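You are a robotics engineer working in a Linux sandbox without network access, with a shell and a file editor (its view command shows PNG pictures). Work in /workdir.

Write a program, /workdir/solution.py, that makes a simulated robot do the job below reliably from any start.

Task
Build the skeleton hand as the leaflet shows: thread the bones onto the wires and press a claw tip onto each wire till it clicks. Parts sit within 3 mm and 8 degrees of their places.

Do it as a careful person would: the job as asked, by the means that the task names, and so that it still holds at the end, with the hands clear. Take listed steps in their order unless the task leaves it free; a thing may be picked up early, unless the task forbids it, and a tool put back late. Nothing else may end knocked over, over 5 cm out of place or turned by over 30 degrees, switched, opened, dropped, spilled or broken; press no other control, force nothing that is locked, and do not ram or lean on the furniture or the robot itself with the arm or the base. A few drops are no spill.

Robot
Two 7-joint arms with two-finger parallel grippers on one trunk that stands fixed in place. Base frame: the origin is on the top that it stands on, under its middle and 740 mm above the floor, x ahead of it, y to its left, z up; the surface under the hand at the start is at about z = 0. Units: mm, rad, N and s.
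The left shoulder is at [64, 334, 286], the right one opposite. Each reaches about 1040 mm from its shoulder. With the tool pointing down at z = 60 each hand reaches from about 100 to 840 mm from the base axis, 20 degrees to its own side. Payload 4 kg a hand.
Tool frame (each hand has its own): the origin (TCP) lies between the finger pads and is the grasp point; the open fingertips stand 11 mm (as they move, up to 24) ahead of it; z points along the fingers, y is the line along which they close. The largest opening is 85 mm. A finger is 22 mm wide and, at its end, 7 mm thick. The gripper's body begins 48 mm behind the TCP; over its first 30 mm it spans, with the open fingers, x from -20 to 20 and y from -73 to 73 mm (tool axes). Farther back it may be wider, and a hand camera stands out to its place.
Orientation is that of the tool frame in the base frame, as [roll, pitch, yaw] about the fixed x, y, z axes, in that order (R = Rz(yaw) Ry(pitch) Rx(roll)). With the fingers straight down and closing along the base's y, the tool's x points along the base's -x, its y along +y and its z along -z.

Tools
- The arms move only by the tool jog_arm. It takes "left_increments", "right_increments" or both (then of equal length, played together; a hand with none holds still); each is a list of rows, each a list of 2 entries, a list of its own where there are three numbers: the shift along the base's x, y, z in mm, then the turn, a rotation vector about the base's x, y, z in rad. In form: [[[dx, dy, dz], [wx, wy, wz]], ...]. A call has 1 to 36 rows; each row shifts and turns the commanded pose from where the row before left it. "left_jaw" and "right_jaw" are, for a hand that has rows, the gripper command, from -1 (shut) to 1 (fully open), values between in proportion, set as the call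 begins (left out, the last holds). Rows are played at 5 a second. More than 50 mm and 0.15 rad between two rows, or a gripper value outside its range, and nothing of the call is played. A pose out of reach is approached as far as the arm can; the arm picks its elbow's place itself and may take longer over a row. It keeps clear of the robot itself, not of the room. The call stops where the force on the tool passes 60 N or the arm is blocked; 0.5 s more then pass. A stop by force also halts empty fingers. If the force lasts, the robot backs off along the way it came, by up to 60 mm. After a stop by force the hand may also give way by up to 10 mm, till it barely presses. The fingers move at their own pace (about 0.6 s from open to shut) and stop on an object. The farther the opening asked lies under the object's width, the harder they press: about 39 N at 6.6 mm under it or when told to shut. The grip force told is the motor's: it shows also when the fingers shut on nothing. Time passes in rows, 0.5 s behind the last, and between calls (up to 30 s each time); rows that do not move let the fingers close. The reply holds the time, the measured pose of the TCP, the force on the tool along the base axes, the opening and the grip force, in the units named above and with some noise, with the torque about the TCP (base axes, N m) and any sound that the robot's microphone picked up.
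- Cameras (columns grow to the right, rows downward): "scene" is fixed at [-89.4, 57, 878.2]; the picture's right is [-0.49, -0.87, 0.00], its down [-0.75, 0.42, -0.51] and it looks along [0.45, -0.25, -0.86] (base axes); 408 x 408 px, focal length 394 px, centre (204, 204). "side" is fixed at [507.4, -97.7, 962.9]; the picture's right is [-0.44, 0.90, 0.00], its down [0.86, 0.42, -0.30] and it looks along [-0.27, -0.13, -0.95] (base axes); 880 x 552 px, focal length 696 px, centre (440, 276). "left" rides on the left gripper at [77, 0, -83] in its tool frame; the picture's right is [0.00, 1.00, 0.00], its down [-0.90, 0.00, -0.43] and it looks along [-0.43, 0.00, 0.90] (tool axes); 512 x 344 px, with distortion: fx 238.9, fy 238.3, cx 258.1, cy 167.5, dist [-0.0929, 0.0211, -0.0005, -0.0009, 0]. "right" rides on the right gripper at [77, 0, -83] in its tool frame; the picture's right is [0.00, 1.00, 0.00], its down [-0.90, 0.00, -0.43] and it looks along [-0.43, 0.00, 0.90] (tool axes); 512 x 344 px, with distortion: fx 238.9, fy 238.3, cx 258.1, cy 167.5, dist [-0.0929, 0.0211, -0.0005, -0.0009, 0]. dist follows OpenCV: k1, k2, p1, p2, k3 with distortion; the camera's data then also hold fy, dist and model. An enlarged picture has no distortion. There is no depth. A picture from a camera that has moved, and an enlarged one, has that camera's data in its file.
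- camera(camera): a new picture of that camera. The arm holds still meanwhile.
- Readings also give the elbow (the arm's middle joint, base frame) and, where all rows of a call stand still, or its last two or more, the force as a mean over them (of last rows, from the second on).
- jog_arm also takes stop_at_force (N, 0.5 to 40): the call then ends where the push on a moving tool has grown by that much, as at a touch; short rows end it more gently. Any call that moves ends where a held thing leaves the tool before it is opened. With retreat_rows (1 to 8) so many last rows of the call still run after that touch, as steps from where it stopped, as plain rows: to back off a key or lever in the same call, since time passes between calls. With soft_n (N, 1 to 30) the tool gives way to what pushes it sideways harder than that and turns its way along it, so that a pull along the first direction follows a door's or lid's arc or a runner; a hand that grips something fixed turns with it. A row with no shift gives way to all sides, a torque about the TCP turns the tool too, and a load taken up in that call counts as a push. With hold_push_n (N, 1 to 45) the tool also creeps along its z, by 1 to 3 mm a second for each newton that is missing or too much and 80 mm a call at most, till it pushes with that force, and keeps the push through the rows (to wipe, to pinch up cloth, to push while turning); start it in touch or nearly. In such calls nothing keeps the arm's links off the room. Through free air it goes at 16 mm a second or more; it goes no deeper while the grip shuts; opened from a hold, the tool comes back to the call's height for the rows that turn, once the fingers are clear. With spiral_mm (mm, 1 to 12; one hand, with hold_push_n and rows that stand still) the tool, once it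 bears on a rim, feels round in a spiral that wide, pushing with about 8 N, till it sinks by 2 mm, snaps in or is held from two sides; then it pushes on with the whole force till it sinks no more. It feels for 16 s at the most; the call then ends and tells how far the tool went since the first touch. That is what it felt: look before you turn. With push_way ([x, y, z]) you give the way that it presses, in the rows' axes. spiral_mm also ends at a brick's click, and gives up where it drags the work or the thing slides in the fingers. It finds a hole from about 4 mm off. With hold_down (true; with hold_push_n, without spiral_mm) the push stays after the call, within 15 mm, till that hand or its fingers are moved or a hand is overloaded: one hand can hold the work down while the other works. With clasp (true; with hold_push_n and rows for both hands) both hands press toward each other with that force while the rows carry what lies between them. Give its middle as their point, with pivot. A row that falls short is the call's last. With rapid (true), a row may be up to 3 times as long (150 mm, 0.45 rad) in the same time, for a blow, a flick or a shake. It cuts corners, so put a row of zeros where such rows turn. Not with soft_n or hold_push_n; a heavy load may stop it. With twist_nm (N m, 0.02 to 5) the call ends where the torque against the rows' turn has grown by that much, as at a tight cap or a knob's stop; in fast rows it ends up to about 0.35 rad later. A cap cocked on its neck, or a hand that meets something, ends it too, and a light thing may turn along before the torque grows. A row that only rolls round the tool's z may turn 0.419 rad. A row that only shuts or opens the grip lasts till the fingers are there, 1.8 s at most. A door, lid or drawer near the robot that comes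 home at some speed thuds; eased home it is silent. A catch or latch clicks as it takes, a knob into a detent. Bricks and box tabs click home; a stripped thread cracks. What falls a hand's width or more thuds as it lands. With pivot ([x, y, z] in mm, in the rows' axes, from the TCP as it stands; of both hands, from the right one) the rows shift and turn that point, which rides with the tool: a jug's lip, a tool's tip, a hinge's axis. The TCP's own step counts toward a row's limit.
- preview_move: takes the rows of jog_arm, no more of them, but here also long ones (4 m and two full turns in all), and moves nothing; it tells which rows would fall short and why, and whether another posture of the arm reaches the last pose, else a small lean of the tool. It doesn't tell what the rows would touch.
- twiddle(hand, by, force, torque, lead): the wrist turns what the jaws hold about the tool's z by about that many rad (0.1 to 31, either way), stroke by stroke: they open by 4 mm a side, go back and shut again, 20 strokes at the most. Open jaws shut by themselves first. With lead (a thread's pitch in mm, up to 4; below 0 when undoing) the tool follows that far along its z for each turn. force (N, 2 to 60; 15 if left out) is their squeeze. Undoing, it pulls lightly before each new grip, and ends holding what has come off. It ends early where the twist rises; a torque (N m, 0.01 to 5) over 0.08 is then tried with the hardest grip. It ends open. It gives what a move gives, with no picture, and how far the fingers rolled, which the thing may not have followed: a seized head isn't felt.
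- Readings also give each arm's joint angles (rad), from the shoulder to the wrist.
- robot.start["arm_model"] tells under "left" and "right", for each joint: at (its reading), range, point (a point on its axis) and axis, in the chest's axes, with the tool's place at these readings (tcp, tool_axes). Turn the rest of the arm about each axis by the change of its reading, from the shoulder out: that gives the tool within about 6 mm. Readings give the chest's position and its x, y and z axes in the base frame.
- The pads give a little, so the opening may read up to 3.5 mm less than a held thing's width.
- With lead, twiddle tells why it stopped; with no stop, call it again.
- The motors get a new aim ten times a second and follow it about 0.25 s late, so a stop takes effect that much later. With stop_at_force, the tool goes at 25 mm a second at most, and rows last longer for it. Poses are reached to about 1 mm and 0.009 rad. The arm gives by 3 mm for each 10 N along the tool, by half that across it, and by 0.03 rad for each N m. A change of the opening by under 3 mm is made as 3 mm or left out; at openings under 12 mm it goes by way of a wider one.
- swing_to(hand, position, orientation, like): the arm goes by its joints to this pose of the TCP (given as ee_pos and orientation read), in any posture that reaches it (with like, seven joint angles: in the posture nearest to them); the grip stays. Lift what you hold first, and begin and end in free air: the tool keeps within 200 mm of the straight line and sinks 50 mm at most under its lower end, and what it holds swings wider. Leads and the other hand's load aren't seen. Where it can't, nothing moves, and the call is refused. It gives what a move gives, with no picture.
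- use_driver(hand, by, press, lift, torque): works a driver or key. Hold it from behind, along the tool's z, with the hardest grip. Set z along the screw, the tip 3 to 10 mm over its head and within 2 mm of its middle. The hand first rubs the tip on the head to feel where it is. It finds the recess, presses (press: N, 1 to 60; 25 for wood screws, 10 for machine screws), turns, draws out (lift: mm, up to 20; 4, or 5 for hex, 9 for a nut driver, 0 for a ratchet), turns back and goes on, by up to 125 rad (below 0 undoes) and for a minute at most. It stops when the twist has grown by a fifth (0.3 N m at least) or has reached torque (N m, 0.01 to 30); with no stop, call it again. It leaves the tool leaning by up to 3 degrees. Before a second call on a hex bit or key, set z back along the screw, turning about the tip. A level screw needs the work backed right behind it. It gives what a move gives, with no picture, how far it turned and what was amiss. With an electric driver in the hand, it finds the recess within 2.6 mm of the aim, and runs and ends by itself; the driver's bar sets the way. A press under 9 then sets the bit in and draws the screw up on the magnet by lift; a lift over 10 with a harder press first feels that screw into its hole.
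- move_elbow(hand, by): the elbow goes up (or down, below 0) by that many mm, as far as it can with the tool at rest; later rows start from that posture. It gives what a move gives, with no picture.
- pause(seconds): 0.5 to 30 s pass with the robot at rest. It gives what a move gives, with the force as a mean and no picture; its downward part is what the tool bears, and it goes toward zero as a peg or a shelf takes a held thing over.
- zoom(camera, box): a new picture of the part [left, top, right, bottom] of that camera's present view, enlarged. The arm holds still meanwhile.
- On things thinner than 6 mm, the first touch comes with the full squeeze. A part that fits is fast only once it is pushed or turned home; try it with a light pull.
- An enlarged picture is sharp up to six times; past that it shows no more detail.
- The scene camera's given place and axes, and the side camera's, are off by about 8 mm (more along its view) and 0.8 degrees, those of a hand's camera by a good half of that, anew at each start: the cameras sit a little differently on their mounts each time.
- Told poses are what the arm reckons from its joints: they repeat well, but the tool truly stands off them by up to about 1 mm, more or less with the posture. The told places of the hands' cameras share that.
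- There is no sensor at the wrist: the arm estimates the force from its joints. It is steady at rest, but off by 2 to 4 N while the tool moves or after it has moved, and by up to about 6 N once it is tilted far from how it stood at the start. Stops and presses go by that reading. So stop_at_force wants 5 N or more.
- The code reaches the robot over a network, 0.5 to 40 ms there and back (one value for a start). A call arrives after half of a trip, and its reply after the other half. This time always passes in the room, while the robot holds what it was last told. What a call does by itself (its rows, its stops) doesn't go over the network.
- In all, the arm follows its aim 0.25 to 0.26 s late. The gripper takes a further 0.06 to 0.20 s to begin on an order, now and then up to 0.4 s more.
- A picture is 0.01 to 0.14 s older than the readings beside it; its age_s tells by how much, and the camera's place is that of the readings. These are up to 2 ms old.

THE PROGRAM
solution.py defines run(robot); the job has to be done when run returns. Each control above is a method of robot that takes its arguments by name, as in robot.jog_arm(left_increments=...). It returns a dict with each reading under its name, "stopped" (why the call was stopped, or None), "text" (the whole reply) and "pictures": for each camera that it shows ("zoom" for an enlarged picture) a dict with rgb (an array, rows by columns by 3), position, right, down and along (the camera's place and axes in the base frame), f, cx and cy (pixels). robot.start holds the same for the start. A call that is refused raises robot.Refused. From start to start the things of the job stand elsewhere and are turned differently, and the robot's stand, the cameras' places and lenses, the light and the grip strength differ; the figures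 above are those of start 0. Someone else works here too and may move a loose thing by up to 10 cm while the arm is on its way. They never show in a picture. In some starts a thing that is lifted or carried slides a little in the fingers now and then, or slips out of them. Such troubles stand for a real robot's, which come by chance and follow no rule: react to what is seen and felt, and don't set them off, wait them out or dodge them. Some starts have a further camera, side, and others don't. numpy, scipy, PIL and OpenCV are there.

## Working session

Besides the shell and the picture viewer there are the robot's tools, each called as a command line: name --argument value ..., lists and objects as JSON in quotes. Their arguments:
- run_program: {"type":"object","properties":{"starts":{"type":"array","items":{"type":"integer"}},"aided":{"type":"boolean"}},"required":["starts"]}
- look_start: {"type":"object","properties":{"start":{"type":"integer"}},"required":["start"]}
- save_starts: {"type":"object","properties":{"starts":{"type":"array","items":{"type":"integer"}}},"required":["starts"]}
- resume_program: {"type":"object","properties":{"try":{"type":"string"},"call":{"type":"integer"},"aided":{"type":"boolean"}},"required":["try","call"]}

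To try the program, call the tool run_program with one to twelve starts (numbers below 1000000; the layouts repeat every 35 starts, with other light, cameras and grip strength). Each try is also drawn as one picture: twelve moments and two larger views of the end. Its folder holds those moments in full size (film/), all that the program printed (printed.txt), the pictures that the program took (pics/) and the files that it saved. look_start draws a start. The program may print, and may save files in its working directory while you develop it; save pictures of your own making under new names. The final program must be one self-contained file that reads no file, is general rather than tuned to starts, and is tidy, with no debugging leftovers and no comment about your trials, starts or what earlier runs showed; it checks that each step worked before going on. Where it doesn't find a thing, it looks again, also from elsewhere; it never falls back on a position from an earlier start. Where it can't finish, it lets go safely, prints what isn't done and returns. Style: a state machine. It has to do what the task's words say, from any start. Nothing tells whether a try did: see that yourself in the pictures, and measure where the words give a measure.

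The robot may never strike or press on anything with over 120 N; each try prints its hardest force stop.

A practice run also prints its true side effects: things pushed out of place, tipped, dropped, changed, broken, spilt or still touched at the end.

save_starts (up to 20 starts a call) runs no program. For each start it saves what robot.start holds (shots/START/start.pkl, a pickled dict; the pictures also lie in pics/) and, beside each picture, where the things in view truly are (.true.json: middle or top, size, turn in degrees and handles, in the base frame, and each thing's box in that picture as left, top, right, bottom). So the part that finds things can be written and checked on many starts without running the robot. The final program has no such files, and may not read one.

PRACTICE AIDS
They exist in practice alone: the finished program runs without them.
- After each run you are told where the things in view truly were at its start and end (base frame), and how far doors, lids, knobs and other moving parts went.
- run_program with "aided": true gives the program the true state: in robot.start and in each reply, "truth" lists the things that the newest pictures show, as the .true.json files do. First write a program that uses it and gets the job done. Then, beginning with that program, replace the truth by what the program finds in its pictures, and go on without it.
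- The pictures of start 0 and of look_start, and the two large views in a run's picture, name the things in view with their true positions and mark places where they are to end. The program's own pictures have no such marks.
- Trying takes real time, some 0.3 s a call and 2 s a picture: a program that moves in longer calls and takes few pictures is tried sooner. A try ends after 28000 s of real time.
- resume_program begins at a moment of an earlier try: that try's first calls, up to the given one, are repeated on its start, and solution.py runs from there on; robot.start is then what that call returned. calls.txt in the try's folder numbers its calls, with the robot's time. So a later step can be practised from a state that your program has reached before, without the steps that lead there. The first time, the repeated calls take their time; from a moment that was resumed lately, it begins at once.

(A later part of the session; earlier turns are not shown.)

```bash
cd /workdir; cat src/d_pictures.py src/f_scene.py
```

```text
# ------------------------------------------------------------------ pictures

CAMERA_AXES = unit(np.array([[0, 1, 0], [-0.903, 0, -0.43], [-0.43, 0, 0.903]])).T
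CORNERS = lattice([0, 1], [0, 1], [0, 1])


def tints(rgb):
    """Brightness, redness and yellowness of pixels, all as logarithms."""
    red, green, blue = np.log(np.moveaxis(rgb, -1, 0) + np.float32(2))
    return np.stack([(red + 2 * green + blue) / 4, red - green, green - blue], -1)


def ramp(value, zero, one):
    return np.clip((value - zero) / (one - zero), 0, 1)


def ivory(tint):
    light, red, yellow = np.moveaxis(tint, -1, 0)
    return ramp(yellow - red, 0.03, 0.07) * ramp(red, 0.2, 0.14) * ramp(yellow, 0.38, 0.3) * ramp(light, -1.9, -1.4)


def paint(image, pixels, value):
    """Fills the convex hull of some pixel places."""
    hull = cv2.convexHull(np.clip(pixels.reshape(-1, 2) * 8, -1e6, 1e6).round().astype(np.int32))
    cv2.fillConvexPoly(image, hull, value, shift=3)


class Eye:
    """A hand's camera: how it truly sits on its mount, and the tint that it gives to the bench top."""

    def __init__(self, picture):
        self.size = np.array(picture["rgb"].shape[1::-1])
        self.focal, self.centre = picture["f"], np.array([picture["cx"], picture["cy"]])
        self.distortion = picture["dist"][:2]
        self.mount, self.bench = np.zeros(6), np.zeros(3, np.float32)

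    def box(self, tcp, tool, point, width):
        """The part of the picture to enlarge so that it shows `width` round a point."""
        local = (point - tcp - tool @ CAMERA_PLACE) @ tool @ CAMERA_AXES
        slope = local[:2] / local[2]
        stretch = 1 + self.distortion @ (slope @ slope) ** np.array([1, 2])
        half = self.size / 2 * np.clip(width / local[2] * self.focal / self.size[1], 1 / 6, 0.7)
        middle = np.clip(self.centre + self.focal * stretch * slope, half, self.size - half)
        return np.r_[middle - half, middle + half].round().tolist()


class View:
    """An enlarged picture, with the pose of the hand that took it."""

    def __init__(self, eye, picture, tcp, tool, opening):
        self.eye, self.tcp, self.tool, self.opening = eye, tcp, tool, opening
        self.rgb = np.ascontiguousarray(picture["rgb"])
        self.soft = cv2.GaussianBlur(self.rgb, (0, 0), 0.9)
        self.size = np.array(self.rgb.shape[1::-1])
        self.focal, self.centre = float(picture["f"]), np.array([picture["cx"], picture["cy"]]) - 0.5
        self.told_origin = np.array(picture["position"], float)
        self.told_axes = Rotation.from_matrix(np.array([picture[k] for k in ("right", "down", "along")]).T).as_matrix()
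        self.align()

    def align(self):
        self.origin = self.told_origin + self.told_axes @ self.eye.mount[:3]
        self.axes = self.told_axes @ turn(self.eye.mount[3:] / 500)
        self.free = np.ones(self.size[::-1], np.uint8)
        boxes = np.vstack([finger_boxes(self.opening), BODY_BOXES[:1]])[:, CORNERS, [0, 1, 2]]
        links = [np.vstack([boxes[6 + i], boxes[8][boxes[8][:, 1] * side > 0]]) for i, side in enumerate((1, -1))]
        for corners in list(boxes) + links:
            paint(self.free, self.project(self.tcp + corners @ self.tool.T), 0)

    def project(self, points):
        origin, axes, centre = (x.astype(points.dtype) for x in (self.origin, self.axes, self.centre))
        local = (points - origin) @ axes
        return centre + local[..., :2] * (self.focal / np.maximum(local[..., 2:], 5))

    def scale(self, point):
        """Pixels to the mm at a point."""
        return self.focal / max((point - self.origin) @ self.axes[:, 2], 5)

    def index(self, pixels):
        column, row = np.moveaxis(np.clip(pixels + 0.5, 0, self.size - 1).astype(int), -1, 0)
        return row, column

    def shows(self, pixels):
        return ((pixels > 1) & (pixels < self.size - 2)).all(-1) & (self.free[self.index(pixels)] > 0)

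    def hidden(self, body, others):
        """A mask of what the bodies other than this one take up."""
        mask = np.zeros(self.size[::-1], np.uint8)
        for other in others:
            if other is not body:
                other.paint(self, mask, (IVORY, DARK) if isinstance(other, Part) else (IVORY,))
        return mask

    def colours(self, points, hidden):
        """The smoothed tints at some points, relative to the bench top; NaN where a point isn't in sight."""
        pixels = self.project(points)
        seen = self.shows(pixels) & (hidden[self.index(pixels)] == 0)
        colours = np.full(points.shape, np.nan, np.float32)
        colours[seen] = tints(self.soft[self.index(pixels[seen])]) - self.eye.bench
        return colours

    def tints(self, pixels):
        """The tints, relative to the bench top, on a two-dimensional array of pixel places."""
        rgb = cv2.remap(self.rgb, pixels.astype(np.float32), None, cv2.INTER_LINEAR, borderMode=cv2.BORDER_REPLICATE)
        return tints(rgb) - self.eye.bench


def crossing(origins, rays):
    """For pairs of rays: by how many mrad they miss each other, where they pass, and how far out that is."""
    normal = np.cross(rays[0], rays[1])
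    sine = np.maximum(np.linalg.norm(normal, axis=-1), 1e-6)
    base = origins[1] - origins[0]
    reach = np.array([dot(np.cross(base, ray), normal) for ray in rays[::-1]]) / sine ** 2
    miss = 2000 * dot(base, normal) / sine / np.maximum(abs(reach).sum(0), 1)
    return miss, origins[0] + rays[0] * reach[0, :, None], np.where(sine > 0.08, reach.min(0), 0)


def finger_offsets(view, reach):
    """How the borders of the fingers' grey plates lie off their places in a view, as `Body.edge_offsets` tells it."""
    tip, rows = fingertip(view.opening), []
    for side in (-1, 1):
        inner = side * (view.opening / 2 + 1.65)
        rows += [(inner, tip - back, 0, 0, 1, side, 0, DARK) for back in np.linspace(5, 33, 15)]
        for back, look in ((38.1, DARK), (2.9, STEEL)):
            rows += [(inner + side * out, tip - back, 0, 1, 0, 0, 1, look) for out in np.linspace(1, 4, 8)]
    edges = np.array([(PAD_HALF_WIDTH, *row[:5], 1, 0, 0, -1, row[5] / 100, row[6] / 100, row[7]) for row in rows])
    view.align()
    view.free[:] = 1
    plates = Body(Shape(edges).shifted((view.tcp - view.origin) @ view.tool), view.origin, view.tool)
    offsets = plates.edge_offsets(view, 0 * view.free, reach)
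    return np.c_[offsets[:, :3] @ view.told_axes, offsets[:, 3:6] @ view.told_axes / 500, offsets[:, 6:]]


def calibrate(eye, groups, closeups):
    """Finds a camera's mount and tint from groups of views, one group to a pose, and from close views of the fingers.

    Gives the points that the groups share.
    """
    views = [view for group in groups for view in group]
    colours = np.vstack([tints(view.rgb[::6, ::6][view.free[::6, ::6] > 0]) for view in views])
    bench = np.median(colours, axis=0)
    for _ in range(5):
        bench = np.median(colours[(abs(colours - bench) < (0.7, 0.05, 0.05)).all(1)], axis=0)
    eye.bench = bench.astype(np.float32)

    sift, marks = cv2.SIFT_create(contrastThreshold=0.02), []
    for group in groups:
        found = []
        for view in group:
            grey = cv2.cvtColor(view.rgb, cv2.COLOR_RGB2GRAY)
            spots, looks = sift.detectAndCompute(cv2.convertScaleAbs(grey, alpha=120 / np.exp(bench[0])), view.free)
            if spots:
                slopes = (np.array([spot.pt for spot in spots]) - 0.25 - view.centre) / view.focal
                found.append(np.c_[unit(np.c_[slopes, np.ones(len(spots))]),
                                   np.tile(np.r_[view.told_origin, view.told_axes.ravel()], (len(spots), 1)), looks])
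        marks += [np.vstack(found)] if found else []

    def cross(mount, pairs):
        axes = pairs[..., 6:15].reshape(2, -1, 3, 3)
        rays = pairs[..., :3] @ turn(mount[3:] / 500).T
        return crossing(pairs[..., 3:6] + axes @ mount[:3], np.einsum("pnij,pnj->pni", axes, rays))

    pairs, weights = [], []
    for first, second in itertools.combinations(marks, 2):
        matches = cv2.BFMatcher().knnMatch(first[:, 15:].astype(np.float32), second[:, 15:].astype(np.float32), k=2)
        both = np.array([(m[0].queryIdx, m[0].trainIdx) for m in matches
                         if len(m) == 2 and m[0].distance < 0.75 * m[1].distance], int).reshape(-1, 2)
        pair = np.array([first[both[:, 0], :15], second[both[:, 1], :15]])
        miss, points, reach = cross(np.zeros(6), pair)
        good = (abs(miss) < 35) & (reach > 80) & (reach < 900) & (points[:, 2] > -25) & (points[:, 2] < 280)
        pairs.append(pair[:, good])
        weights += [min(1, 40 / max(good.sum(), 1)) ** 0.5] * good.sum()
    pairs, borders = np.concatenate(pairs, 1), np.zeros((0, 8))
    for tolerance, reach in zip(np.repeat([10, 3.3, 1.6, 1.6], [3, 3, 2, 5]), [0] * 8 + [4, 3, 2, 1.2, 0.8]):
        if reach:
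            borders = np.vstack([finger_offsets(view, reach) for view in closeups])
        trust = 0.3 * np.array(weights) / np.hypot(1, cross(eye.mount, pairs)[0] / tolerance)
        sure = np.sqrt(borders[:, 7]) / np.hypot(1, 2 * borders[:, 6] / max(reach, 0.1))
        eye.mount = least_squares(lambda mount: np.r_[trust * cross(mount, pairs)[0], mount / 4,
                                                      sure * (borders[:, 6] + borders[:, :6] @ (mount - eye.mount))], eye.mount).x
    for view in views:
        view.align()
    miss, points, _ = cross(eye.mount, pairs)
    return points[abs(miss) < 3.3]


# ------------------------------------------------------------------ finding things on the bench

LEAFLET_LEAN, LEAFLET_WIDTH, LEAFLET_DEPTH, LEAFLET_HEIGHT = 0.577, 420.0, 200.0, 268.0
BOARD_TOP, PEG_TOP = 12.0, 20.0
BOARD_PEGS = lattice([-72.0, -24.0, 24.0, 72.0], [-24.0, 24.0])
VOXEL = 4.0
LIKELY = 0.62


class Part(Body):
    """A loose bone or claw tip."""

    def __init__(self, kind, place, axis):
        side = unit(np.cross(axis, (0.6, 0.1, 0.79)))
        super().__init__(kind.shape, place, np.c_[side, np.cross(axis, side), axis])
        self.kind, self.failures = kind, 0

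    @property
    def axis(self):
        """The way from its foot to its head; a bone's head is its upper end."""
        return self.axes[:, 2] if self.kind is CLAW or self.axes[2, 2] >= 0 else -self.axes[:, 2]

    @property
    def stands(self):
        return self.axis[2] > 0.985

    def adopt(self, other):
        self.place, self.axes = other.place, other.axes

    def carried(self, tcp, tool):
        """Where it is, if its present place is reckoned from a tool with this pose."""
        return Part(self.kind, tcp + tool @ self.place, tool @ self.axes[:, 2])

    def seen_from(self, tcp, tool):
        """The same part reckoned from a tool, a bone with its head toward the wrist."""
        axis = self.axes[:, 2] @ tool
        return Part(self.kind, (self.place - tcp) @ tool, axis if self.kind is CLAW or axis[2] < 0 else -axis)

    def skin(self):
        return self.world(self.shape.edges[:, :3])

    def bottom(self):
        return self.skin()[:, 2].min()

    def depth(self, points):
        """About how deep points lie inside it."""
        along = (points - self.place) @ self.axes[:, 2]
        out = np.linalg.norm(points - self.place - along[..., None] * self.axes[:, 2], axis=-1)
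        return np.min([np.interp(along, *self.kind.profile.T) - out, along + self.kind.foot, self.kind.head - along], axis=0)


class Palm(Body):
    """The palm, with the parts that are on its wires."""

    def __init__(self, place, yaw, stacks):
        super().__init__(palm_shape(stacks), place, turn(yaw * UP))
        self.stacks = stacks

    @property
    def yaw(self):
        return np.arctan2(self.axes[1, 0], self.axes[0, 0])

    def seat(self, wire):
        """Where the next part comes to rest on a wire."""
        top = KNUCKLE_TOPS[wire] + sum(kind.length for kind in self.stacks[wire])
        return self.world(np.array([WIRE_PLACES[wire], 0, top]))

    def tip(self, wire):
        return self.world(np.array([WIRE_PLACES[wire], 0, WIRE_TIPS[wire]]))

    def bearing(self, wire, kind):
        """The palm as it is with one more part on a wire."""
        return Palm(self.place, self.yaw, [stack + (kind,) * (i == wire) for i, stack in enumerate(self.stacks)])


def agreement(body, views, others=()):
    scores = [score for score in (body.likeness(view, others) for view in views) if score is not None]
    return float(np.percentile(scores, 60)) if scores else 0.0


def fills(part, palm, view):
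    """The share of the place of a part on the palm that a view shows filled with ivory."""
    place = part.paint(view, np.zeros(view.size[::-1], np.uint8), (IVORY,))
    place = (place > 0) & (view.free > 0) & (cv2.dilate(view.hidden(part, [palm]), disc(2)) == 0)
    return float(ivory(tints(view.soft[place]) - view.eye.bench).mean()) if place.sum() > 60 else 0.0


def best_views(views, place, count):
    seeing = [view for view in views if view.shows(view.project(place + 9 * (2 * CORNERS - 1))).mean() > 0.8]
    return sorted(seeing, key=lambda view: -view.scale(place))[:count]


def mosaic(groups, points, bodies=()):
    """The median tint that the poses see at each point, looking past some bodies."""
    layers = np.full((len(groups),) + points.shape, np.nan, np.float16)
    for layer, group in zip(layers, groups):
        for view in group:
            colours = view.colours(points, cv2.dilate(view.hidden(None, bodies), disc(2)))
            np.copyto(layer, colours, where=np.isfinite(colours))
    middle = np.isfinite(layers).sum(0, keepdims=True) // 2
    median = np.take_along_axis(np.sort(layers, axis=0), np.minimum(middle, len(groups) - 1), 0)[0]
    return np.nan_to_num(median.astype(np.float32), posinf=0, neginf=0)


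def find_walls(groups):
    """The x of the wall ahead and the y of the one to the right: where the grey bench gives way to their olive."""
    xs, ys = np.arange(60.0, 900, 5), np.arange(-900.0, -200, 5)
    light, red, yellow = np.moveaxis(mosaic(groups, lattice(xs, ys, [0.0])).reshape(len(xs), len(ys), 3), -1, 0)
    wall = ((yellow - red > 0.035) & (light < -0.2)).astype(float) - ((yellow - red < 0.025) & (light < 0.2) & (light != 0))
    right = ys[np.argmax(np.cumsum(wall[xs < 450].mean(0)))]
    ahead = xs[np.argmin(np.cumsum(wall[:, (ys > right) & (ys < right + 130)].mean(1)))]
    return max(ahead, 560), right


def find_leaflets(cloud):
    """The heights of the leaflets, from the points found on their leaning faces."""
    heights = np.zeros(MAP_SHAPE, np.float32)
    cloud = cloud[(cloud[:, 2] > 25) & (cloud[:, 0] > 330)]
    for _ in range(4):
        if len(cloud) < 20:
            break
        foot, y = cloud[:, 0] - LEAFLET_LEAN * cloud[:, 2], cloud[:, 1]
        trials = lattice(np.linspace(0, len(cloud) - 1, 60), np.arange(-0.5, 0.5, 0.02))
        seed, skew = trials[:, 0].astype(int), trials[:, 1:]
        on = (abs(foot - foot[seed, None] - skew * (y - y[seed, None])) < 3.5) & (abs(y - y[seed, None]) < LEAFLET_WIDTH)
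        best = on.sum(1).argmax()
        spread = np.sort(y[on[best]])
        runs = np.split(spread, np.flatnonzero(np.diff(spread) > 75) + 1)
        low, high = max(runs, key=len)[[0, -1]]
        on = on[best] & (y >= low) & (y <= high)
        if on.sum() < 20 or np.ptp(cloud[on, 2]) < 50:
            break
        skew, front = np.polyfit(y[on], foot[on], 1)
        low, high = low - 30, max(high + 30, low + LEAFLET_WIDTH)
        behind = MAP_X - front - skew * MAP_Y
        along = MAP_Y + skew * behind
        tent = (behind > -1) & (behind < LEAFLET_DEPTH) & (along > low - abs(skew) * 100) & (along < high + abs(skew) * 100)
        heights = np.maximum(heights, tent * np.minimum((behind + 2) / LEAFLET_LEAN, LEAFLET_HEIGHT)).astype(np.float32)
        cloud = cloud[(y < low) | (y > high)]
    return heights


class Votes:
    """For each small cube above the bench: the share of the views in which it looks like ivory, or black."""

    def __init__(self, views, low, high, leaflets):
        self.corner = np.r_[low, 2.0]
        axes = [np.arange(*ends, VOXEL) for ends in zip(self.corner, np.r_[high, 96])]
        points = lattice(*axes).astype(np.float32)
        free = np.flatnonzero(leaflets[cells(points)] < np.maximum(points[:, 2] - 4, 8))
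        total, black, count = np.zeros((3, len(points)), np.float32)
        for view in views:
            pixels = view.project(points[free])
            seen = view.shows(pixels)
            tint, index, seen = tints(view.soft) - view.eye.bench, view.index(pixels[seen]), free[seen]
            total[seen] += ivory(tint)[index]
            black[seen] += ramp(tint[..., 0], -0.45, -0.9)[index]
            count[seen] += 1
        self.share, self.black = ((x / np.maximum(count, 2.5)).reshape([len(axis) for axis in axes]) for x in (total, black))
        self.points = points.reshape(self.share.shape + (3,))

    def at(self, points, black=False):
        index = np.moveaxis((points - self.corner) / VOXEL, -1, 0)
        return ndimage.map_coordinates(self.black if black else self.share, index, order=1, mode="nearest")


def find_palm(votes, views, stacks):
    core = np.array([(x * share, 0, 38 + share * (top - 45)) for x, top in zip(WIRE_PLACES, KNUCKLE_TOPS) for share in (0.8, 1, 1)])
    beside = np.vstack([core + (0, 20, 0), core - (0, 20, 0), core[[2, -1]] * (1.3, 1, 1)])
    level = votes.share[:, :, int(84 / VOXEL)]
    spots = votes.points[:, :, 0].reshape(-1, 3)[np.argsort(-level, axis=None)[:min(600, (level > 0.45).sum())]] * (1, 1, 0)
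    if not len(spots):
        return None
    scores = np.array([votes.at(spots[:, None] + core @ turn(yaw * UP).T).mean(1)
                       - votes.at(spots[:, None] + beside @ turn(yaw * UP).T).mean(1) for yaw in circle(120)])
    yaw, spot = np.unravel_index(scores.argmax(), scores.shape)
    views = best_views(views, spots[spot] + 70 * UP, 10)
    palms = [Palm(spots[spot] + shift * heading(circle(120)[yaw]), circle(120)[yaw] + flip, stacks)
             .fit(views, np.array([9, 9, 1, 0, 0, 0.1]), (8, 5, 3, 2, 1.5))
             for flip, shift in ((0, 0), (np.pi, 0), (np.pi, 34), (np.pi, -34), (0, 34), (0, -34))]
    palm = max(palms, key=lambda palm: agreement(palm, views))
    return palm if agreement(palm, views) > LIKELY else None


def guesses(votes, seed):
    """For each kind, standing and lying: the pose near a seed that suits the votes best."""
    grid = lattice(*[np.arange(-15, 16, 3.0)] * 2, np.arange(-27, 31, 3.0))
    for kind in KINDS:
        depth = Part(kind, np.zeros(3), UP).depth(grid)
        core, shell = grid[(depth > 0.5) & (grid[:, 2] < kind.ivory_head)][::5], grid[(depth < -2.5) & (depth > -6)][::13]
        droop, rest = (-CLAW_DROOP, 9.1) if kind is CLAW else (0, kind.radius)
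        for axes, height in (([UP], kind.foot), (heading(circle(24)[:24 if kind is CLAW else 12], droop), rest)):
            places = seed * (1, 1, 0) + lattice(*[np.arange(-12, 13, 4.0)] * 2, height + np.array([0, 5, BOARD_TOP]))
            trials = [Part(kind, np.zeros(3), axis) for axis in axes]
            scores = np.array([votes.at(places[:, None] + part.world(core)).mean(1)
                               - votes.at(places[:, None] + part.world(shell)).mean(1) for part in trials])
            if kind is CLAW:
                scores += 0.4 * np.array([votes.at(places + 17 * axis, black=True) for axis in axes])
            axis, place = np.unravel_index(scores.argmax(), scores.shape)
            if scores.max() > 0.15:
                yield Part(kind, places[place], axes[axis])


def find_parts(votes, views, palm, known):
    """The loose parts, other than the known ones."""
    local = (votes.points - palm.place) @ palm.axes
    votes.share[(abs(local[..., 0]) < 90) & (abs(local[..., 1]) < 18)] = 0
    for part in known:
        votes.share[part.depth(votes.points) > -4] = 0
    strength, parts = ndimage.uniform_filter(votes.share, 3)[:, :, :12], list(known)
    for _ in range(40):
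        if strength.max() < 0.45:
            break
        index = np.unravel_index(strength.argmax(), strength.shape)
        seed, near = votes.points[index], tuple(slice(max(i - 12, 0), i + 13) for i in index[:2])
        others = [body for body in parts + [palm] if np.linalg.norm(body.place - seed) < 200]
        seeing = best_views(views, seed, 10)
        trials = [part.fit(seeing, np.array([5, 5, 4, 0.2, 0.2, 0.2]), (4, 3, 2, 1.5), others) for part in guesses(votes, seed)]
        for part in trials:
            part.score = agreement(part, seeing, others)
        part = max(trials, key=lambda part: part.score, default=None)
        strength[near][np.linalg.norm((votes.points[near][:, :, :12] - seed)[..., :2], axis=-1) < 9] = 0
        if part and part.score > LIKELY and all(other.depth(part.place) < -4 for other in parts):
            parts.append(part)
            strength[near][part.depth(votes.points[near])[:, :, :12].max(2) > -4] = 0
            votes.share[near][part.depth(votes.points[near]) > -2] = 0
    return parts[len(known):]


def find_clutter(groups, bodies, leaflets):
    """The heights of the peg boards, and of all else that lies about, taken to be about as high as it is wide."""
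    rows = slice(*cells(np.array([[0.0, 0.0], [760.0, 0.0]]))[0])
    points = np.stack([MAP_X[rows], MAP_Y[rows], np.full(MAP_X[rows].shape, BOARD_TOP)], -1).astype(np.float32)
    light, red, yellow = np.moveaxis(mosaic(groups, points, bodies), -1, 0)
    light = light - cv2.medianBlur(np.clip(128 + 100 * light, 0, 255).astype(np.uint8), 151) / 100 + 1.28
    boards, clutter = np.zeros((2,) + MAP_SHAPE, np.float32)
    wood = (abs(red - 0.24) < 0.08) & (abs(yellow - red) < 0.06)
    wood = cv2.morphologyEx(wood.astype(np.uint8), cv2.MORPH_OPEN, disc(1))
    for contour in cv2.findContours(wood, cv2.RETR_EXTERNAL, cv2.CHAIN_APPROX_NONE)[0]:
        corners = cv2.boxPoints(cv2.minAreaRect(contour))
        ends = points[0, 0, :2] + CELL * corners[:, ::-1]
        short, long = sorted([ends[1] - ends[0], ends[2] - ends[1]], key=np.linalg.norm)
        if abs(np.linalg.norm(long) - 188) < 14 and abs(np.linalg.norm(short) - 90) < 12:
            paint(boards[rows], corners + unit(corners - corners.mean(0)), BOARD_TOP)
            for peg in ends.mean(0) + BOARD_PEGS @ unit(np.array([long, short])):
                raise_disc(boards, peg, 3, PEG_TOP)
    odd = (np.hypot(red, yellow) > 0.09) | (light < -0.62) | (light > 0.3)
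    odd &= cv2.dilate((boards + leaflets)[rows], disc(3)) == 0
    for body in bodies:
        odd &= cv2.dilate(heights_of(body)[rows], disc(2)) == 0
    odd = ndimage.binary_fill_holes(cv2.morphologyEx(odd.astype(np.uint8), cv2.MORPH_OPEN, disc(1)))
    labels, count = ndimage.label(odd)
    widths = 2 * CELL * np.array(ndimage.maximum(ndimage.distance_transform_edt(odd), labels, range(count + 1)))
    clutter[rows] = cv2.dilate((np.clip(1.1 * widths, 10, 70)[labels] * odd).astype(np.float32), disc(1))
    return boards, clutter


def heights_of(body, heights=None):
    """Enters a part or the palm into a height map."""
    heights = np.zeros(MAP_SHAPE, np.float32) if heights is None else heights
    if isinstance(body, Part):
        skin = body.skin()
        np.maximum.at(heights, cells(skin), skin[:, 2])
        if body.stands:
            raise_disc(heights, body.place, body.kind.radius - 1, skin[:, 2].max() if body.kind is not CLAW else body.place[2])
        return heights
    local = np.stack([MAP_X - body.place[0], MAP_Y - body.place[1]], -1) @ body.axes[:2, :2]
    for half, top in ((PALM_BASE[:2] + 1, PALM_BASE[2]), ((72, 11), 76), ((32, 19), 55)):
        np.maximum(heights, top * (abs(local) < half).all(-1), out=heights, casting="unsafe")
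    for wire, stack in enumerate(body.stacks):
        seat = body.seat(wire)
        raise_disc(heights, seat, 11, seat[2] - 20 * (CLAW in stack))
        raise_disc(heights, seat, 5 if CLAW in stack else 2.5, max(seat[2], body.tip(wire)[2]))
    return heights
```

```bash
cd /workdir; awk '/PUSH_ON|PRESS|CHECK/{p=1} /CHOOSE|AIM/{p=0} p' runs/020_start3/log.txt | cut -c1-190 | head -130; tail -3 runs/020_start*/log.txt
```

```text
[146] t=197 PUSH_ON right ('claw tip', 0)
     move 147 [297.1, -22.7, 136.0] F [0.1, 0.0, -0.9] w 18.7 depth 1.7 stopped in row 8 (right hand): the force on the tool changed by as muc 
     move 148 [297.2, -21.4, 131.6] F [-1.3, 0.8, 1.0] w 18.7 depth 6.1 stopped in row 10 (right hand): the force on the tool changed by as mu 
     move 149 [298.5, -23.0, 131.6] F [1.6, 0.5, 0.2] w 33.1 corner 107.3  
[149] t=203 PRESS right ('claw tip', 0)
     move 150 [298.8, -22.5, 154.9] F [0.4, -0.3, -0.9] w 33.1 corner 130.6  
     move 151 [298.0, -23.0, 155.3] F [1.8, 0.4, -0.2] w 33.1 corner 131.0  
     move 152 [298.0, -23.0, 155.3] F [1.7, 0.4, -0.2] w 13.9 corner 131.0  
     move 153 [297.3, -21.9, 142.0] F [0.1, -1.6, 4.1] w 15.1 corner 117.6 stopped in row 20 (right hand): the force on the tool changed by as mu 
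     move 154 [297.3, -21.9, 141.9] F [1.5, -0.2, 1.0] w 33.1 corner 117.5  
     move 155 [297.6, -22.5, 174.6] F [0.6, -0.9, -1.0] w 33.1 corner 150.3  
[155] t=213 CHECK right ('claw tip', 0)
     fit refit_palm [157, 159] d [0.38 0.04 0.09] r [ 0.02 -0.03  0.11] like [0.85, 0.85]
     fills 0.80
     fills 0.79
     fit check [157, 159] d [-0.14  0.88  5.24] r [-4.91  0.6  -0.03] like [0.79, 0.93]
[159] t=220 PRESS right ('claw tip', 0)
     move 161 [299.5, -22.8, 155.3] F [1.3, -0.1, 0.5] w 33.1 corner 130.9  
     move 162 [299.5, -23.0, 155.1] F [1.3, -0.3, 0.4] w 33.1 corner 130.8  
     move 163 [298.0, -22.7, 155.0] F [1.3, -0.8, -0.4] w 33.1 corner 130.7  
     move 164 [298.9, -22.2, 156.0] F [0.6, -0.8, 0.3] w 33.1 corner 131.6  
     move 165 [298.9, -22.2, 155.9] F [0.6, -0.8, 0.4] w 13.9 corner 131.5  
     move 166 [297.2, -22.6, 137.2] F [-7.6, -8.1, 35.5] w 15.6 corner 112.9  ['heard: snap']
     move 167 [297.2, -22.6, 137.3] F [-4.5, -3.0, 12.4] w 15.6 corner 112.9  
     move 168 [297.2, -22.7, 137.4] F [0.1, -0.9, -0.4] w 33.1 corner 113.0  
     move 169 [298.5, -23.0, 170.6] F [1.0, 0.7, -0.4] w 33.1 corner 146.2  
[169] t=237 CHECK right ('claw tip', 0)
     fit refit_palm [171, 173] d [0.41 0.21 0.71] r [ 0.06 -0.01  0.08] like [0.87, 0.87]
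     fills 0.86
     fills 0.84
     fit check [171, 173] d [-0.19  0.47  0.85] r [-5.27  1.52 -0.  ] like [0.8, 0.94]
[217] t=305 PUSH_ON right ('claw tip', 4)
     move 218 [297.6, -161.4, 179.6] F [0.9, -0.4, -1.1] w 18.7 depth 6.0 stopped in row 12 (right hand): the force on the tool changed by as mu 
     move 219 [297.7, -161.6, 178.1] F [0.0, -0.7, 0.1] w 18.7 depth 7.5 stopped in row 7 (right hand): the force on the tool changed by as muc 
     move 220 [298.3, -161.0, 178.1] F [1.1, -0.5, -1.0] w 32.9 corner 153.8  
[220] t=311 PRESS right ('claw tip', 4)
     move 221 [298.7, -161.7, 202.1] F [1.3, -0.8, 0.0] w 32.9 corner 177.8  
     move 222 [298.7, -161.7, 202.0] F [1.2, -0.8, 0.1] w 13.9 corner 177.7  
     move 223 [297.8, -161.5, 183.0] F [0.6, -0.8, 4.1] w 15.6 corner 158.7 stopped in row 21 (right hand): the force on the tool changed by as mu ['heard: snap']
     move 224 [299.1, -162.1, 182.4] F [1.8, -0.7, 0.7] w 32.9 corner 158.1  
     move 225 [298.8, -162.0, 222.6] F [-0.3, -1.6, 0.2] w 32.9 corner 198.3  
[225] t=321 CHECK right ('claw tip', 4)
     fit refit_palm [227, 229] d [-0.5  -0.71 -2.41] r [-0.04 -0.03 -0.48] like [0.88, 0.92]
     fills 0.83
     fills 0.86
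     fit check [227, 229] d [-0.01  0.16  1.47] r [-1.82  1.52 -0.03] like [0.94, 0.93]
[301] t=460 PUSH_ON right ('claw tip', 1)
     move 302 [297.6, -62.3, 192.2] F [0.8, -0.4, 1.5] w 18.5 depth 4.5 stopped in row 11 (right hand): the force on the tool changed by as mu 
     move 303 [297.3, -62.2, 185.6] F [0.2, -0.7, 0.2] w 18.5 depth 11.1 stopped in row 11 (right hand): the force on the tool changed by as mu ['heard: snap']
     move 304 [299.0, -62.3, 185.9] F [1.5, -0.2, 1.1] w 33.1 corner 161.6  
     move 305 [298.0, -62.2, 233.8] F [1.5, -0.4, 0.9] w 33.1 corner 209.5  
[305] t=467 CHECK right ('claw tip', 1)
     fit refit_palm [307, 309] d [ 0.08 -0.41  0.61] r [-0.03 -0.04 -0.15] like [0.88, 0.89]
     fills 0.85
     fills 0.85
     fit check [307, 309] d [-0.06 -0.04 -0.02] r [-1.16  0.35 -0.01] like [0.94, 0.93]
[376] t=571 PUSH_ON left ('claw tip', 3)
     move 377 [297.6, -130.3, 194.6] F [0.9, -0.6, 1.8] w 18.7 depth 3.5 stopped in row 12 (left hand): the force on the tool changed by as muc 
     move 378 [297.6, -130.9, 191.1] F [1.1, 0.3, 1.1] w 18.7 depth 6.9 stopped in row 12 (left hand): the force on the tool changed by as muc 
     move 379 [298.3, -130.3, 191.1] F [0.7, 0.0, 0.7] w 33.1 corner 166.7  
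[379] t=578 PRESS left ('claw tip', 3)
     move 380 [297.2, -129.4, 213.8] F [1.3, 0.4, -0.4] w 33.1 corner 189.5  
     move 381 [298.7, -129.7, 213.8] F [0.8, 0.7, -0.7] w 33.1 corner 189.5  
     move 382 [297.9, -130.5, 214.0] F [1.1, 1.3, 0.4] w 33.1 corner 189.6  
     move 383 [297.8, -128.8, 212.6] F [1.1, 1.2, 0.3] w 33.1 corner 188.3  
     move 384 [297.8, -128.8, 212.6] F [1.1, 1.2, 0.3] w 13.9 corner 188.3  
     move 385 [297.3, -129.2, 182.5] F [-0.4, 1.3, 2.2] w 18.5 corner 158.1  
     move 386 [297.3, -129.5, 181.0] F [0.7, 0.9, 0.1] w 33.1 corner 156.7  
     move 387 [297.2, -129.0, 234.2] F [-0.1, 0.4, -0.4] w 33.1 corner 209.8  
[387] t=590 CHECK left ('claw tip', 3)
     fit refit_palm [389, 391] d [-0.06  0.44  0.4 ] r [-0.01  0.01  0.12] like [0.86, 0.85]
     fills 0.81
     fills 0.82
     fit check [389, 391] d [-0.33 -1.31  3.99] r [ 7.03 -0.96  0.11] like [0.88, 0.95]
[391] t=594 PRESS left ('claw tip', 3)
     move 393 [298.9, -130.0, 214.6] F [0.9, 0.6, -0.7] w 33.1 corner 190.3  
     move 394 [298.1, -129.0, 214.8] F [1.1, 0.6, -1.1] w 33.1 corner 190.5  
     move 395 [297.3, -129.8, 213.7] F [1.1, 0.7, -0.6] w 33.1 corner 189.4  
     move 396 [298.1, -128.9, 214.1] F [0.4, -0.1, -0.6] w 33.1 corner 189.8  
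     move 397 [297.9, -129.0, 214.4] F [0.0, 0.0, -0.5] w 13.9 corner 190.1  
     move 398 [297.3, -130.6, 198.6] F [-3.1, 6.2, 30.3] w 16.1 corner 174.2  
     move 399 [297.4, -130.7, 198.6] F [-1.9, 0.8, 15.1] w 16.1 corner 174.2  
     move 400 [297.4, -130.3, 198.7] F [0.7, -0.2, -0.1] w 32.9 corner 174.3  
     move 401 [298.3, -129.1, 225.1] F [0.5, 1.2, 0.9] w 32.9 corner 200.8  
[401] t=610 CHECK left ('claw tip', 3)
     fit refit_palm [403, 405] d [ 0.06  0.29 -0.28] r [-0.   -0.    0.07] like [0.86, 0.85]
     fills 0.82
     fills 0.83
     fit check [403, 405] d [-0.18 -1.3   3.91] r [ 7.14 -0.66 -0.03] like [0.89, 0.95]
[405] t=615 PRESS left ('claw tip', 3)
     move 407 [298.7, -129.0, 213.2] F [-0.1, 1.5, 1.8] w 32.4 corner 188.9  
     move 408 [298.6, -128.9, 214.9] F [-0.6, 1.4, 1.1] w 32.9 corner 190.6  
     move 409 [297.8, -129.6, 213.3] F [-0.3, 0.6, 0.9] w 32.9 corner 188.9  
     move 410 [297.9, -128.9, 213.2] F [-0.7, 0.4, 1.0] w 32.9 corner 188.8  
     move 411 [298.0, -128.8, 213.2] F [-0.6, 0.4, 1.0] w 13.7 corner 188.8  
     move 412 [297.5, -129.8, 198.6] F [-4.0, 7.3, 29.2] w 16.1 corner 174.2  
     move 413 [297.5, -129.9, 198.6] F [-2.1, 2.7, 14.1] w 16.1 corner 174.2  
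     move 414 [297.5, -129.6, 198.6] F [-0.5, 1.4, 0.8] w 32.9 corner 174.2  
     move 415 [297.1, -128.6, 225.3] F [0.3, 0.1, 0.6] w 32.9 corner 201.0  
[415] t=631 CHECK left ('claw tip', 3)
     fit refit_palm [417, 419] d [ 0.14 -0.39  0.3 ] r [-0.01  0.01 -0.1 ] like [0.86, 0.85]
     fills 0.82
     fills 0.82
     fit check [417, 419] d [-0.15 -1.25  3.72] r [ 6.78 -0.02 -0.06] like [0.89, 0.94]
[419] t=636 PRESS left ('claw tip', 3)
     move 421 [298.4, -128.8, 214.2] F [0.0, 0.8, 1.2] w 32.9 corner 189.9  
     move 422 [298.2, -129.5, 214.2] F [0.4, 0.5, 1.2] w 32.9 corner 189.8  
     move 423 [298.3, -129.7, 214.0] F [0.3, 1.1, 1.4] w 32.9 corner 189.7  
     move 424 [298.2, -129.7, 214.0] F [0.3, 1.2, 1.6] w 13.7 corner 189.7  
     move 425 [297.8, -130.5, 198.4] F [-3.1, 6.5, 28.6] w 16.1 corner 174.0  
     move 426 [297.9, -130.6, 198.4] F [-1.3, 2.2, 13.5] w 16.1 corner 174.0  
     move 427 [297.9, -130.5, 198.4] F [0.2, 1.1, 1.6] w 32.9 corner 174.0  
     move 428 [297.7, -128.7, 227.3] F [1.4, 0.9, 0.6] w 32.9 corner 203.0  
[428] t=651 CHECK left ('claw tip', 3)
     fit refit_palm [430, 432] d [-0.18  0.32  0.28] r [0.01 0.02 0.01] like [0.86, 0.86]
     fills 0.83
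     fills 0.83
     fit check [430, 432] d [-0.09 -1.21  3.59] r [ 6.6   0.44 -0.18] like [0.88, 0.94]
[432] t=656 FINISH left ('claw tip', 3)
     move 433 [386.2, 663.4, 1078.6] F [-0.2, 4.0, -2.0] w 32.9 corner 1077.1  
END 663.8 troubles 0 surveys 1 searches 2 left 2tail: option used in invalid context -- 3
```

```bash
cd /workdir; for s in 4 5 6 8; do echo == $s; awk '/PUSH_ON|PRESS|CHECK/{p=1} /CHOOSE|AIM/{p=0} p' runs/020_start$s/log.txt | grep -v "refit_palm\|fills\|w 3[23]\.\|w 13\." | sed 's/stopped in row/row/; s/(\(right\|left\) hand): the force.*mu/T/; s/(\(right\|left\) hand): the force[^[]*/T /' | cut -c1-150; tail -n 1 runs/020_start$s/log.txt; done
```

```text
== 4
[160] t=200 PUSH_ON right ('claw tip', 0)
     move 161 [213.1, 41.7, 135.8] F [0.1, -1.2, 1.6] w 18.4 depth 2.7 row 10 T 
     move 162 [213.2, 42.2, 132.8] F [-0.3, -2.0, 1.2] w 18.4 depth 5.6 row 9 Tc 
[163] t=206 PRESS right ('claw tip', 0)
     move 168 [212.2, 43.8, 155.0] F [0.6, 0.0, 0.4] w 14.0 corner 130.6  
     move 169 [212.6, 43.8, 136.7] F [0.3, -0.7, 5.1] w 15.7 corner 112.3 row 21 T ['heard: snap']
     move 170 [212.5, 43.2, 137.5] F [0.2, 0.2, 0.1] w 15.1 corner 113.1 row 1 (right hand): the held thing left the tool; the comma 
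   TROUBLE row 1 (right hand): the held thing left the tool; the commanded pose is now the measured one [212.5  43.2 137.5] [ 0.67  0.56 -0.72  1.89  
[170] t=217 RECOVER right ('claw tip', 0)
[172] t=219 CHECK right ('claw tip', 0)
     fit check [174, 176] d [-0.11  0.12  1.2 ] r [-2.64  0.15 -0.01] like [0.94, 0.87]
[248] t=329 PUSH_ON right ('claw tip', 4)
     move 249 [226.3, -95.2, 179.7] F [0.0, -1.4, 0.0] w 18.4 depth 4.0 row 11 T 
     move 250 [226.2, -95.1, 174.6] F [-0.5, -1.8, 1.3] w 18.4 depth 9.1 row 9 Tc ['heard: snap']
[252] t=336 CHECK right ('claw tip', 4)
     fit check [254, 256] d [ 0.02 -0.04  0.31] r [-0.42  0.07 -0.01] like [0.87, 0.95]
[345] t=488 PUSH_ON left ('claw tip', 1)
     move 346 [215.6, 5.5, 192.6] F [0.0, 0.4, -0.5] w 18.4 depth 3.6 row 11 Tc 
     move 347 [215.3, 4.8, 188.5] F [-0.1, 0.0, 0.4] w 18.4 depth 7.7 row 10 Tc 
[348] t=494 PRESS left ('claw tip', 1)
     move 350 [214.4, 5.5, 212.1] F [0.7, -1.3, -0.8] w 14.0 corner 187.8  
     move 351 [215.1, 5.3, 193.6] F [1.3, -0.3, 4.1] w 15.7 corner 169.2 row 21 Tc ['heard: snap']
[353] t=504 CHECK left ('claw tip', 1)
     fit check [355, 357] d [ 0.03 -0.41  0.  ] r [ 4.62 -0.45 -0.  ] like [0.94, 0.94]
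[408] t=576 PUSH_ON left ('claw tip', 3)
     move 409 [221.9, -61.6, 194.1] F [0.2, -0.9, 0.9] w 18.7 depth 2.6 row 10 Tc 
     move 410 [222.0, -62.4, 190.5] F [0.6, -1.6, -0.9] w 18.7 depth 6.2 row 10 Tc 
[411] t=582 PRESS left ('claw tip', 3)
     move 416 [221.1, -61.6, 212.7] F [0.8, -0.6, -0.9] w 14.0 corner 188.4  
     move 417 [221.8, -62.1, 198.9] F [1.5, 0.1, 3.7] w 15.1 corner 174.5 row 21 Tc 
[419] t=593 CHECK left ('claw tip', 3)
     fit check [421, 423] d [-0.17 -0.9   3.47] r [ 5.25 -1.22  0.07] like [0.78, 0.95]
[423] t=597 PRESS left ('claw tip', 3)
     move 426 [221.8, -61.5, 214.2] F [1.2, -1.3, 0.5] w 14.0 corner 189.9  
     move 427 [221.7, -62.4, 194.4] F [-2.1, 4.9, 29.1] w 15.7 corner 170.0  ['heard: snap']
     move 428 [221.8, -62.4, 194.4] F [-0.2, -0.2, 11.1] w 15.7 corner 170.0  
[430] t=609 CHECK left ('claw tip', 3)
     fit check [432, 434] d [ 0.23 -0.51 -0.08] r [4.53 0.32 0.11] like [0.77, 0.95]
[675] t=939 PUSH_ON right ('claw tip', 2)
     move 676 [219.3, -27.7, 199.3] F [0.5, -0.5, 1.6] w 18.7 depth 3.2 row 11 T 
     move 677 [219.6, -27.0, 194.8] F [0.6, -0.8, 1.2] w 18.7 depth 7.7 row 10 T 
[678] t=945 PRESS right ('claw tip', 2)
     move 681 [219.8, -29.0, 218.2] F [-0.1, -0.9, -0.8] w 14.4 corner 193.9  
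     move 682 [219.2, -28.0, 203.5] F [0.3, -2.6, 0.4] w 12.8 corner 179.2 row 21 T ['heard: snap']
[684] t=955 CHECK right ('claw tip', 2)
     fit check [686, 688] d [-0.23  0.52 -0.04] r [-4.74 -2.29  0.08] like [0.95, 0.84]
END 964.8 troubles 3 surveys 2 searches 4 left 0
== 5
[143] t=183 PUSH_ON left ('claw tip', 0)
     move 144 [296.4, -227.8, 135.5] F [0.1, 0.5, 2.1] w 18.3 depth 2.0 row 11 Tc 
     move 145 [296.5, -229.5, 131.6] F [0.0, 1.7, 1.5] w 18.3 depth 5.9 row 13 Tc 
[146] t=190 PRESS left ('claw tip', 0)
     move 148 [295.8, -229.7, 154.4] F [0.6, 0.8, -1.1] w 14.0 corner 130.1  
     move 149 [296.1, -230.2, 140.1] F [-0.7, 7.8, 27.4] w 15.6 corner 115.8  
     move 150 [296.1, -230.2, 140.1] F [0.7, 3.5, 15.5] w 15.6 corner 115.8  
[152] t=201 CHECK left ('claw tip', 0)
     fit check [154, 156] d [ 0.12 -0.64  5.58] r [4.87 0.32 0.01] like [0.94, 0.96]
[156] t=206 PRESS left ('claw tip', 0)
     move 162 [295.9, -229.6, 153.4] F [0.4, 0.4, 0.6] w 14.4 corner 129.1  
     move 163 [296.1, -229.7, 136.2] F [-1.3, 6.7, 24.4] w 15.6 corner 111.9  ['heard: snap']
     move 164 [296.1, -229.7, 136.2] F [0.1, 2.6, 13.8] w 15.6 corner 111.9  
[166] t=223 CHECK left ('claw tip', 0)
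     fit check [168, 170] d [ 0.22 -0.47  1.45] r [ 4.43  0.46 -0.02] like [0.94, 0.96]
[240] t=326 PUSH_ON left ('claw tip', 4)
     move 241 [294.4, -89.3, 181.3] F [0.6, -0.5, 1.8] w 18.7 depth 2.2 row 10 Tc 
     move 242 [293.8, -89.6, 175.1] F [0.5, -0.6, -3.9] w 18.7 depth 8.3 row 11 Tc ['heard: snap']
[244] t=334 CHECK left ('claw tip', 4)
     fit check [246, 248] d [ 0.45 -0.41  2.24] r [3.93 0.45 0.  ] like [0.96, 0.88]
[314] t=422 PUSH_ON left ('claw tip', 1)
     move 315 [295.7, -190.7, 190.9] F [0.2, -0.2, 0.8] w 18.3 depth 4.7 row 12 Tc 
     move 316 [295.6, -190.9, 185.5] F [-2.3, 5.1, 17.9] w 18.3 depth 10.2  ['heard: snap']
     move 317 [295.6, -190.9, 185.5] F [-1.1, 2.6, 10.0] w 18.3 depth 10.2  
[319] t=431 CHECK left ('claw tip', 1)
     fit check [321, 323] d [0.06 0.12 0.04] r [ 0.58 -0.18 -0.  ] like [0.95, 0.82]
[396] t=548 PUSH_ON right ('claw tip', 3)
     move 397 [295.6, -121.2, 192.0] F [1.0, 1.0, 1.7] w 18.7 depth 5.0 row 11 T 
     move 398 [295.4, -120.9, 186.6] F [0.0, 0.8, 2.1] w 18.7 depth 10.4 row 10 T ['heard: snap']
[400] t=556 CHECK right ('claw tip', 3)
     fit check [402, 404] d [0.08 0.   0.16] r [ 1.49  0.35 -0.04] like [0.82, 0.95]
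[479] t=660 PUSH_ON right ('claw tip', 2)
     move 480 [295.9, -154.9, 197.6] F [0.4, 1.6, 3.0] w 18.7 depth 4.4 row 11 T 
     move 481 [295.9, -154.8, 192.0] F [0.6, 0.3, 4.2] w 18.7 depth 10.0 row 10 T ['heard: snap']
[483] t=667 CHECK right ('claw tip', 2)
     fit check [485, 487] d [-0.05  0.08  0.03] r [-0.19  0.09  0.  ] like [0.94, 0.95]
END 676.3 troubles 0 surveys 1 searches 0 left 0
== 6
[141] t=164 PUSH_ON right ('claw tip', 0)
     move 142 [358.0, -184.6, 133.6] F [-0.5, 0.4, -1.2] w 18.7 depth 4.3 row 12 T 
     move 143 [357.5, -184.7, 127.9] F [-1.1, 0.8, -0.7] w 18.7 depth 10.1 row 10 T ['heard: snap']
[145] t=171 CHECK right ('claw tip', 0)
     fit check [147, 149] d [0.08 0.05 0.38] r [0.32 0.5  0.01] like [0.94, 0.94]
[223] t=274 PUSH_ON right ('claw tip', 4)
     move 224 [364.0, -45.6, 181.6] F [-1.2, 1.3, 0.9] w 18.7 depth 2.5 row 10 T 
     move 225 [364.0, -45.0, 177.5] F [-0.2, 0.8, 0.1] w 18.7 depth 6.5 row 10 T 
[226] t=280 PRESS right ('claw tip', 4)
     move 231 [364.3, -45.5, 201.3] F [-1.8, -0.4, -0.3] w 14.0 corner 177.0  
     move 232 [364.0, -44.9, 183.5] F [-1.8, -0.1, 4.1] w 15.1 corner 159.2 row 21 T ['heard: snap']
[234] t=291 CHECK right ('claw tip', 4)
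     fit check [236, 238] d [0.04 0.25 0.82] r [-2.36  0.43 -0.01] like [0.95, 0.87]
[302] t=392 PUSH_ON left ('claw tip', 1)
     move 303 [359.8, -147.2, 191.7] F [0.8, -1.1, 1.2] w 18.7 depth 5.0 row 12 Tc 
     move 304 [359.5, -147.0, 186.2] F [0.3, -0.2, 2.0] w 18.7 depth 10.5 row 11 Tc ['heard: snap']
[306] t=400 CHECK left ('claw tip', 1)
     fit check [308, 310] d [-0.09 -0.19  0.08] r [2.83 0.4  0.01] like [0.85, 0.96]
[378] t=498 PUSH_ON left ('claw tip', 3)
     move 379 [362.9, -79.0, 194.7] F [0.5, 1.1, 1.1] w 18.7 depth 3.0 row 9 Tch 
     move 380 [362.8, -80.1, 190.5] F [-0.5, -0.4, -0.1] w 18.7 depth 7.2 row 11 Tc 
[381] t=504 PRESS left ('claw tip', 3)
     move 386 [363.0, -78.5, 214.3] F [-1.2, 0.7, 0.7] w 14.0 corner 190.0  
     move 387 [362.8, -79.6, 194.2] F [-4.6, 5.2, 24.8] w 16.4 corner 169.8  ['heard: snap']
     move 388 [362.8, -79.7, 194.3] F [-2.8, 1.9, 12.4] w 16.4 corner 170.0  
[390] t=517 CHECK left ('claw tip', 3)
     fit check [392, 394] d [ 0.09 -0.53  0.42] r [5.43 1.3  0.02] like [0.92, 0.96]
[463] t=627 PUSH_ON right ('claw tip', 2)
     move 464 [360.9, -112.8, 200.7] F [-0.3, 0.8, -0.2] w 18.4 depth 4.2 row 12 T 
     move 465 [361.3, -112.1, 197.0] F [1.0, -0.4, -1.3] w 18.4 depth 7.9 row 9 Tc 
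[466] t=633 PRESS right ('claw tip', 2)
     move 471 [361.2, -111.9, 218.1] F [-1.4, -0.6, -0.3] w 14.4 corner 193.8  
     move 472 [361.2, -111.9, 199.4] F [-1.3, 0.3, 1.5] w 15.7 corner 175.1 row 20 T ['heard: snap']
[474] t=645 CHECK right ('claw tip', 2)
     fit check [476, 478] d [ 0.09  0.44 -0.03] r [-3.63  1.4  -0.02] like [0.83, 0.95]
END 655.8 troubles 0 surveys 1 searches 0 left 0
== 8
[195] t=272 PUSH_ON left ('claw tip', 0)
     move 196 [168.4, -219.5, 135.4] F [0.4, -0.4, 0.5] w 18.7 depth 3.1 row 10 Tc 
     move 197 [168.2, -219.8, 129.3] F [-1.1, 6.3, 19.4] w 18.7 depth 9.2  ['heard: snap']
     move 198 [168.2, -219.8, 129.3] F [-0.3, 2.5, 9.5] w 18.7 depth 9.2  
[200] t=281 CHECK left ('claw tip', 0)
     fit check [202, 204] d [-0.06  0.17  0.43] r [0.26 0.39 0.  ] like [0.94, 0.95]
[275] t=391 PUSH_ON left ('claw tip', 4)
     move 276 [283.5, -137.2, 181.5] F [-0.6, -0.1, 1.5] w 18.5 depth 2.6 row 11 Tc 
     move 277 [283.3, -136.9, 174.5] F [-1.6, 1.5, 2.0] w 18.5 depth 9.6 row 12 Tc ['heard: snap']
[279] t=398 CHECK left ('claw tip', 4)
     fit check [281, 283] d [-0.09 -0.    0.23] r [ 2.63 -0.16  0.01] like [0.81, 0.95]
[380] t=552 PUSH_ON left ('claw tip', 1)
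     move 381 [200.7, -195.9, 193.1] F [1.9, -2.8, 1.5] w 18.7 depth 2.9 row 12 Tc 
     move 382 [200.9, -195.9, 189.8] F [1.3, -1.6, 0.9] w 18.7 depth 6.2 row 11 Tc 
[383] t=559 PRESS left ('claw tip', 1)
     move 389 [200.5, -196.2, 193.3] F [-0.9, 4.2, 21.3] w 16.1 corner 168.9  ['heard: snap']
     move 390 [200.5, -196.2, 193.4] F [-0.7, -0.2, 11.6] w 16.1 corner 169.0  
[392] t=571 CHECK left ('claw tip', 1)
     fit check [394, 396] d [ 0.05 -0.32 -0.24] r [ 1.72 -0.68  0.04] like [0.94, 0.96]
[461] t=667 PUSH_ON left ('claw tip', 3)
     move 462 [257.7, -155.0, 193.8] F [1.1, -2.5, 1.5] w 18.5 depth 3.5 row 11 Tc 
     move 463 [258.0, -154.8, 190.1] F [0.8, -2.1, 1.6] w 18.5 depth 7.2 row 11 Tc 
[464] t=673 PRESS left ('claw tip', 3)
     move 467 [256.1, -156.5, 213.8] F [1.3, -2.2, -0.1] w 14.4 corner 189.5  
     move 468 [256.0, -156.3, 194.7] F [0.2, 4.0, 21.4] w 15.1 corner 170.4  ['heard: snap']
     move 469 [256.0, -156.3, 194.7] F [1.5, 0.6, 10.9] w 15.1 corner 170.4  
[471] t=684 CHECK left ('claw tip', 3)
     fit check [473, 475] d [-0.06  0.01 -0.14] r [0.19 0.31 0.  ] like [0.94, 0.94]
[543] t=787 PUSH_ON left ('claw tip', 2)
     move 544 [228.0, -176.5, 199.5] F [0.6, -1.8, 1.3] w 18.5 depth 2.0 row 11 Tc 
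     move 545 [228.0, -176.4, 196.3] F [-0.5, -0.8, 0.9] w 18.5 depth 5.2 row 11 Tc 
[546] t=793 PRESS left ('claw tip', 2)
     move 548 [228.6, -176.8, 218.1] F [1.3, -0.6, 0.4] w 14.4 corner 193.7  
     move 549 [228.0, -176.6, 199.3] F [-1.3, 4.6, 26.0] w 15.6 corner 174.9  ['heard: snap']
     move 550 [228.0, -176.6, 199.3] F [0.1, 0.4, 13.1] w 15.6 corner 174.9  
[552] t=804 CHECK left ('claw tip', 2)
     fit check [554, 556] d [ 0.25 -0.06 -0.12] r [ 0.1  -0.43 -0.  ] like [0.76, 0.95]
END 816.7 troubles 0 surveys 1 searches 4 left 0
```

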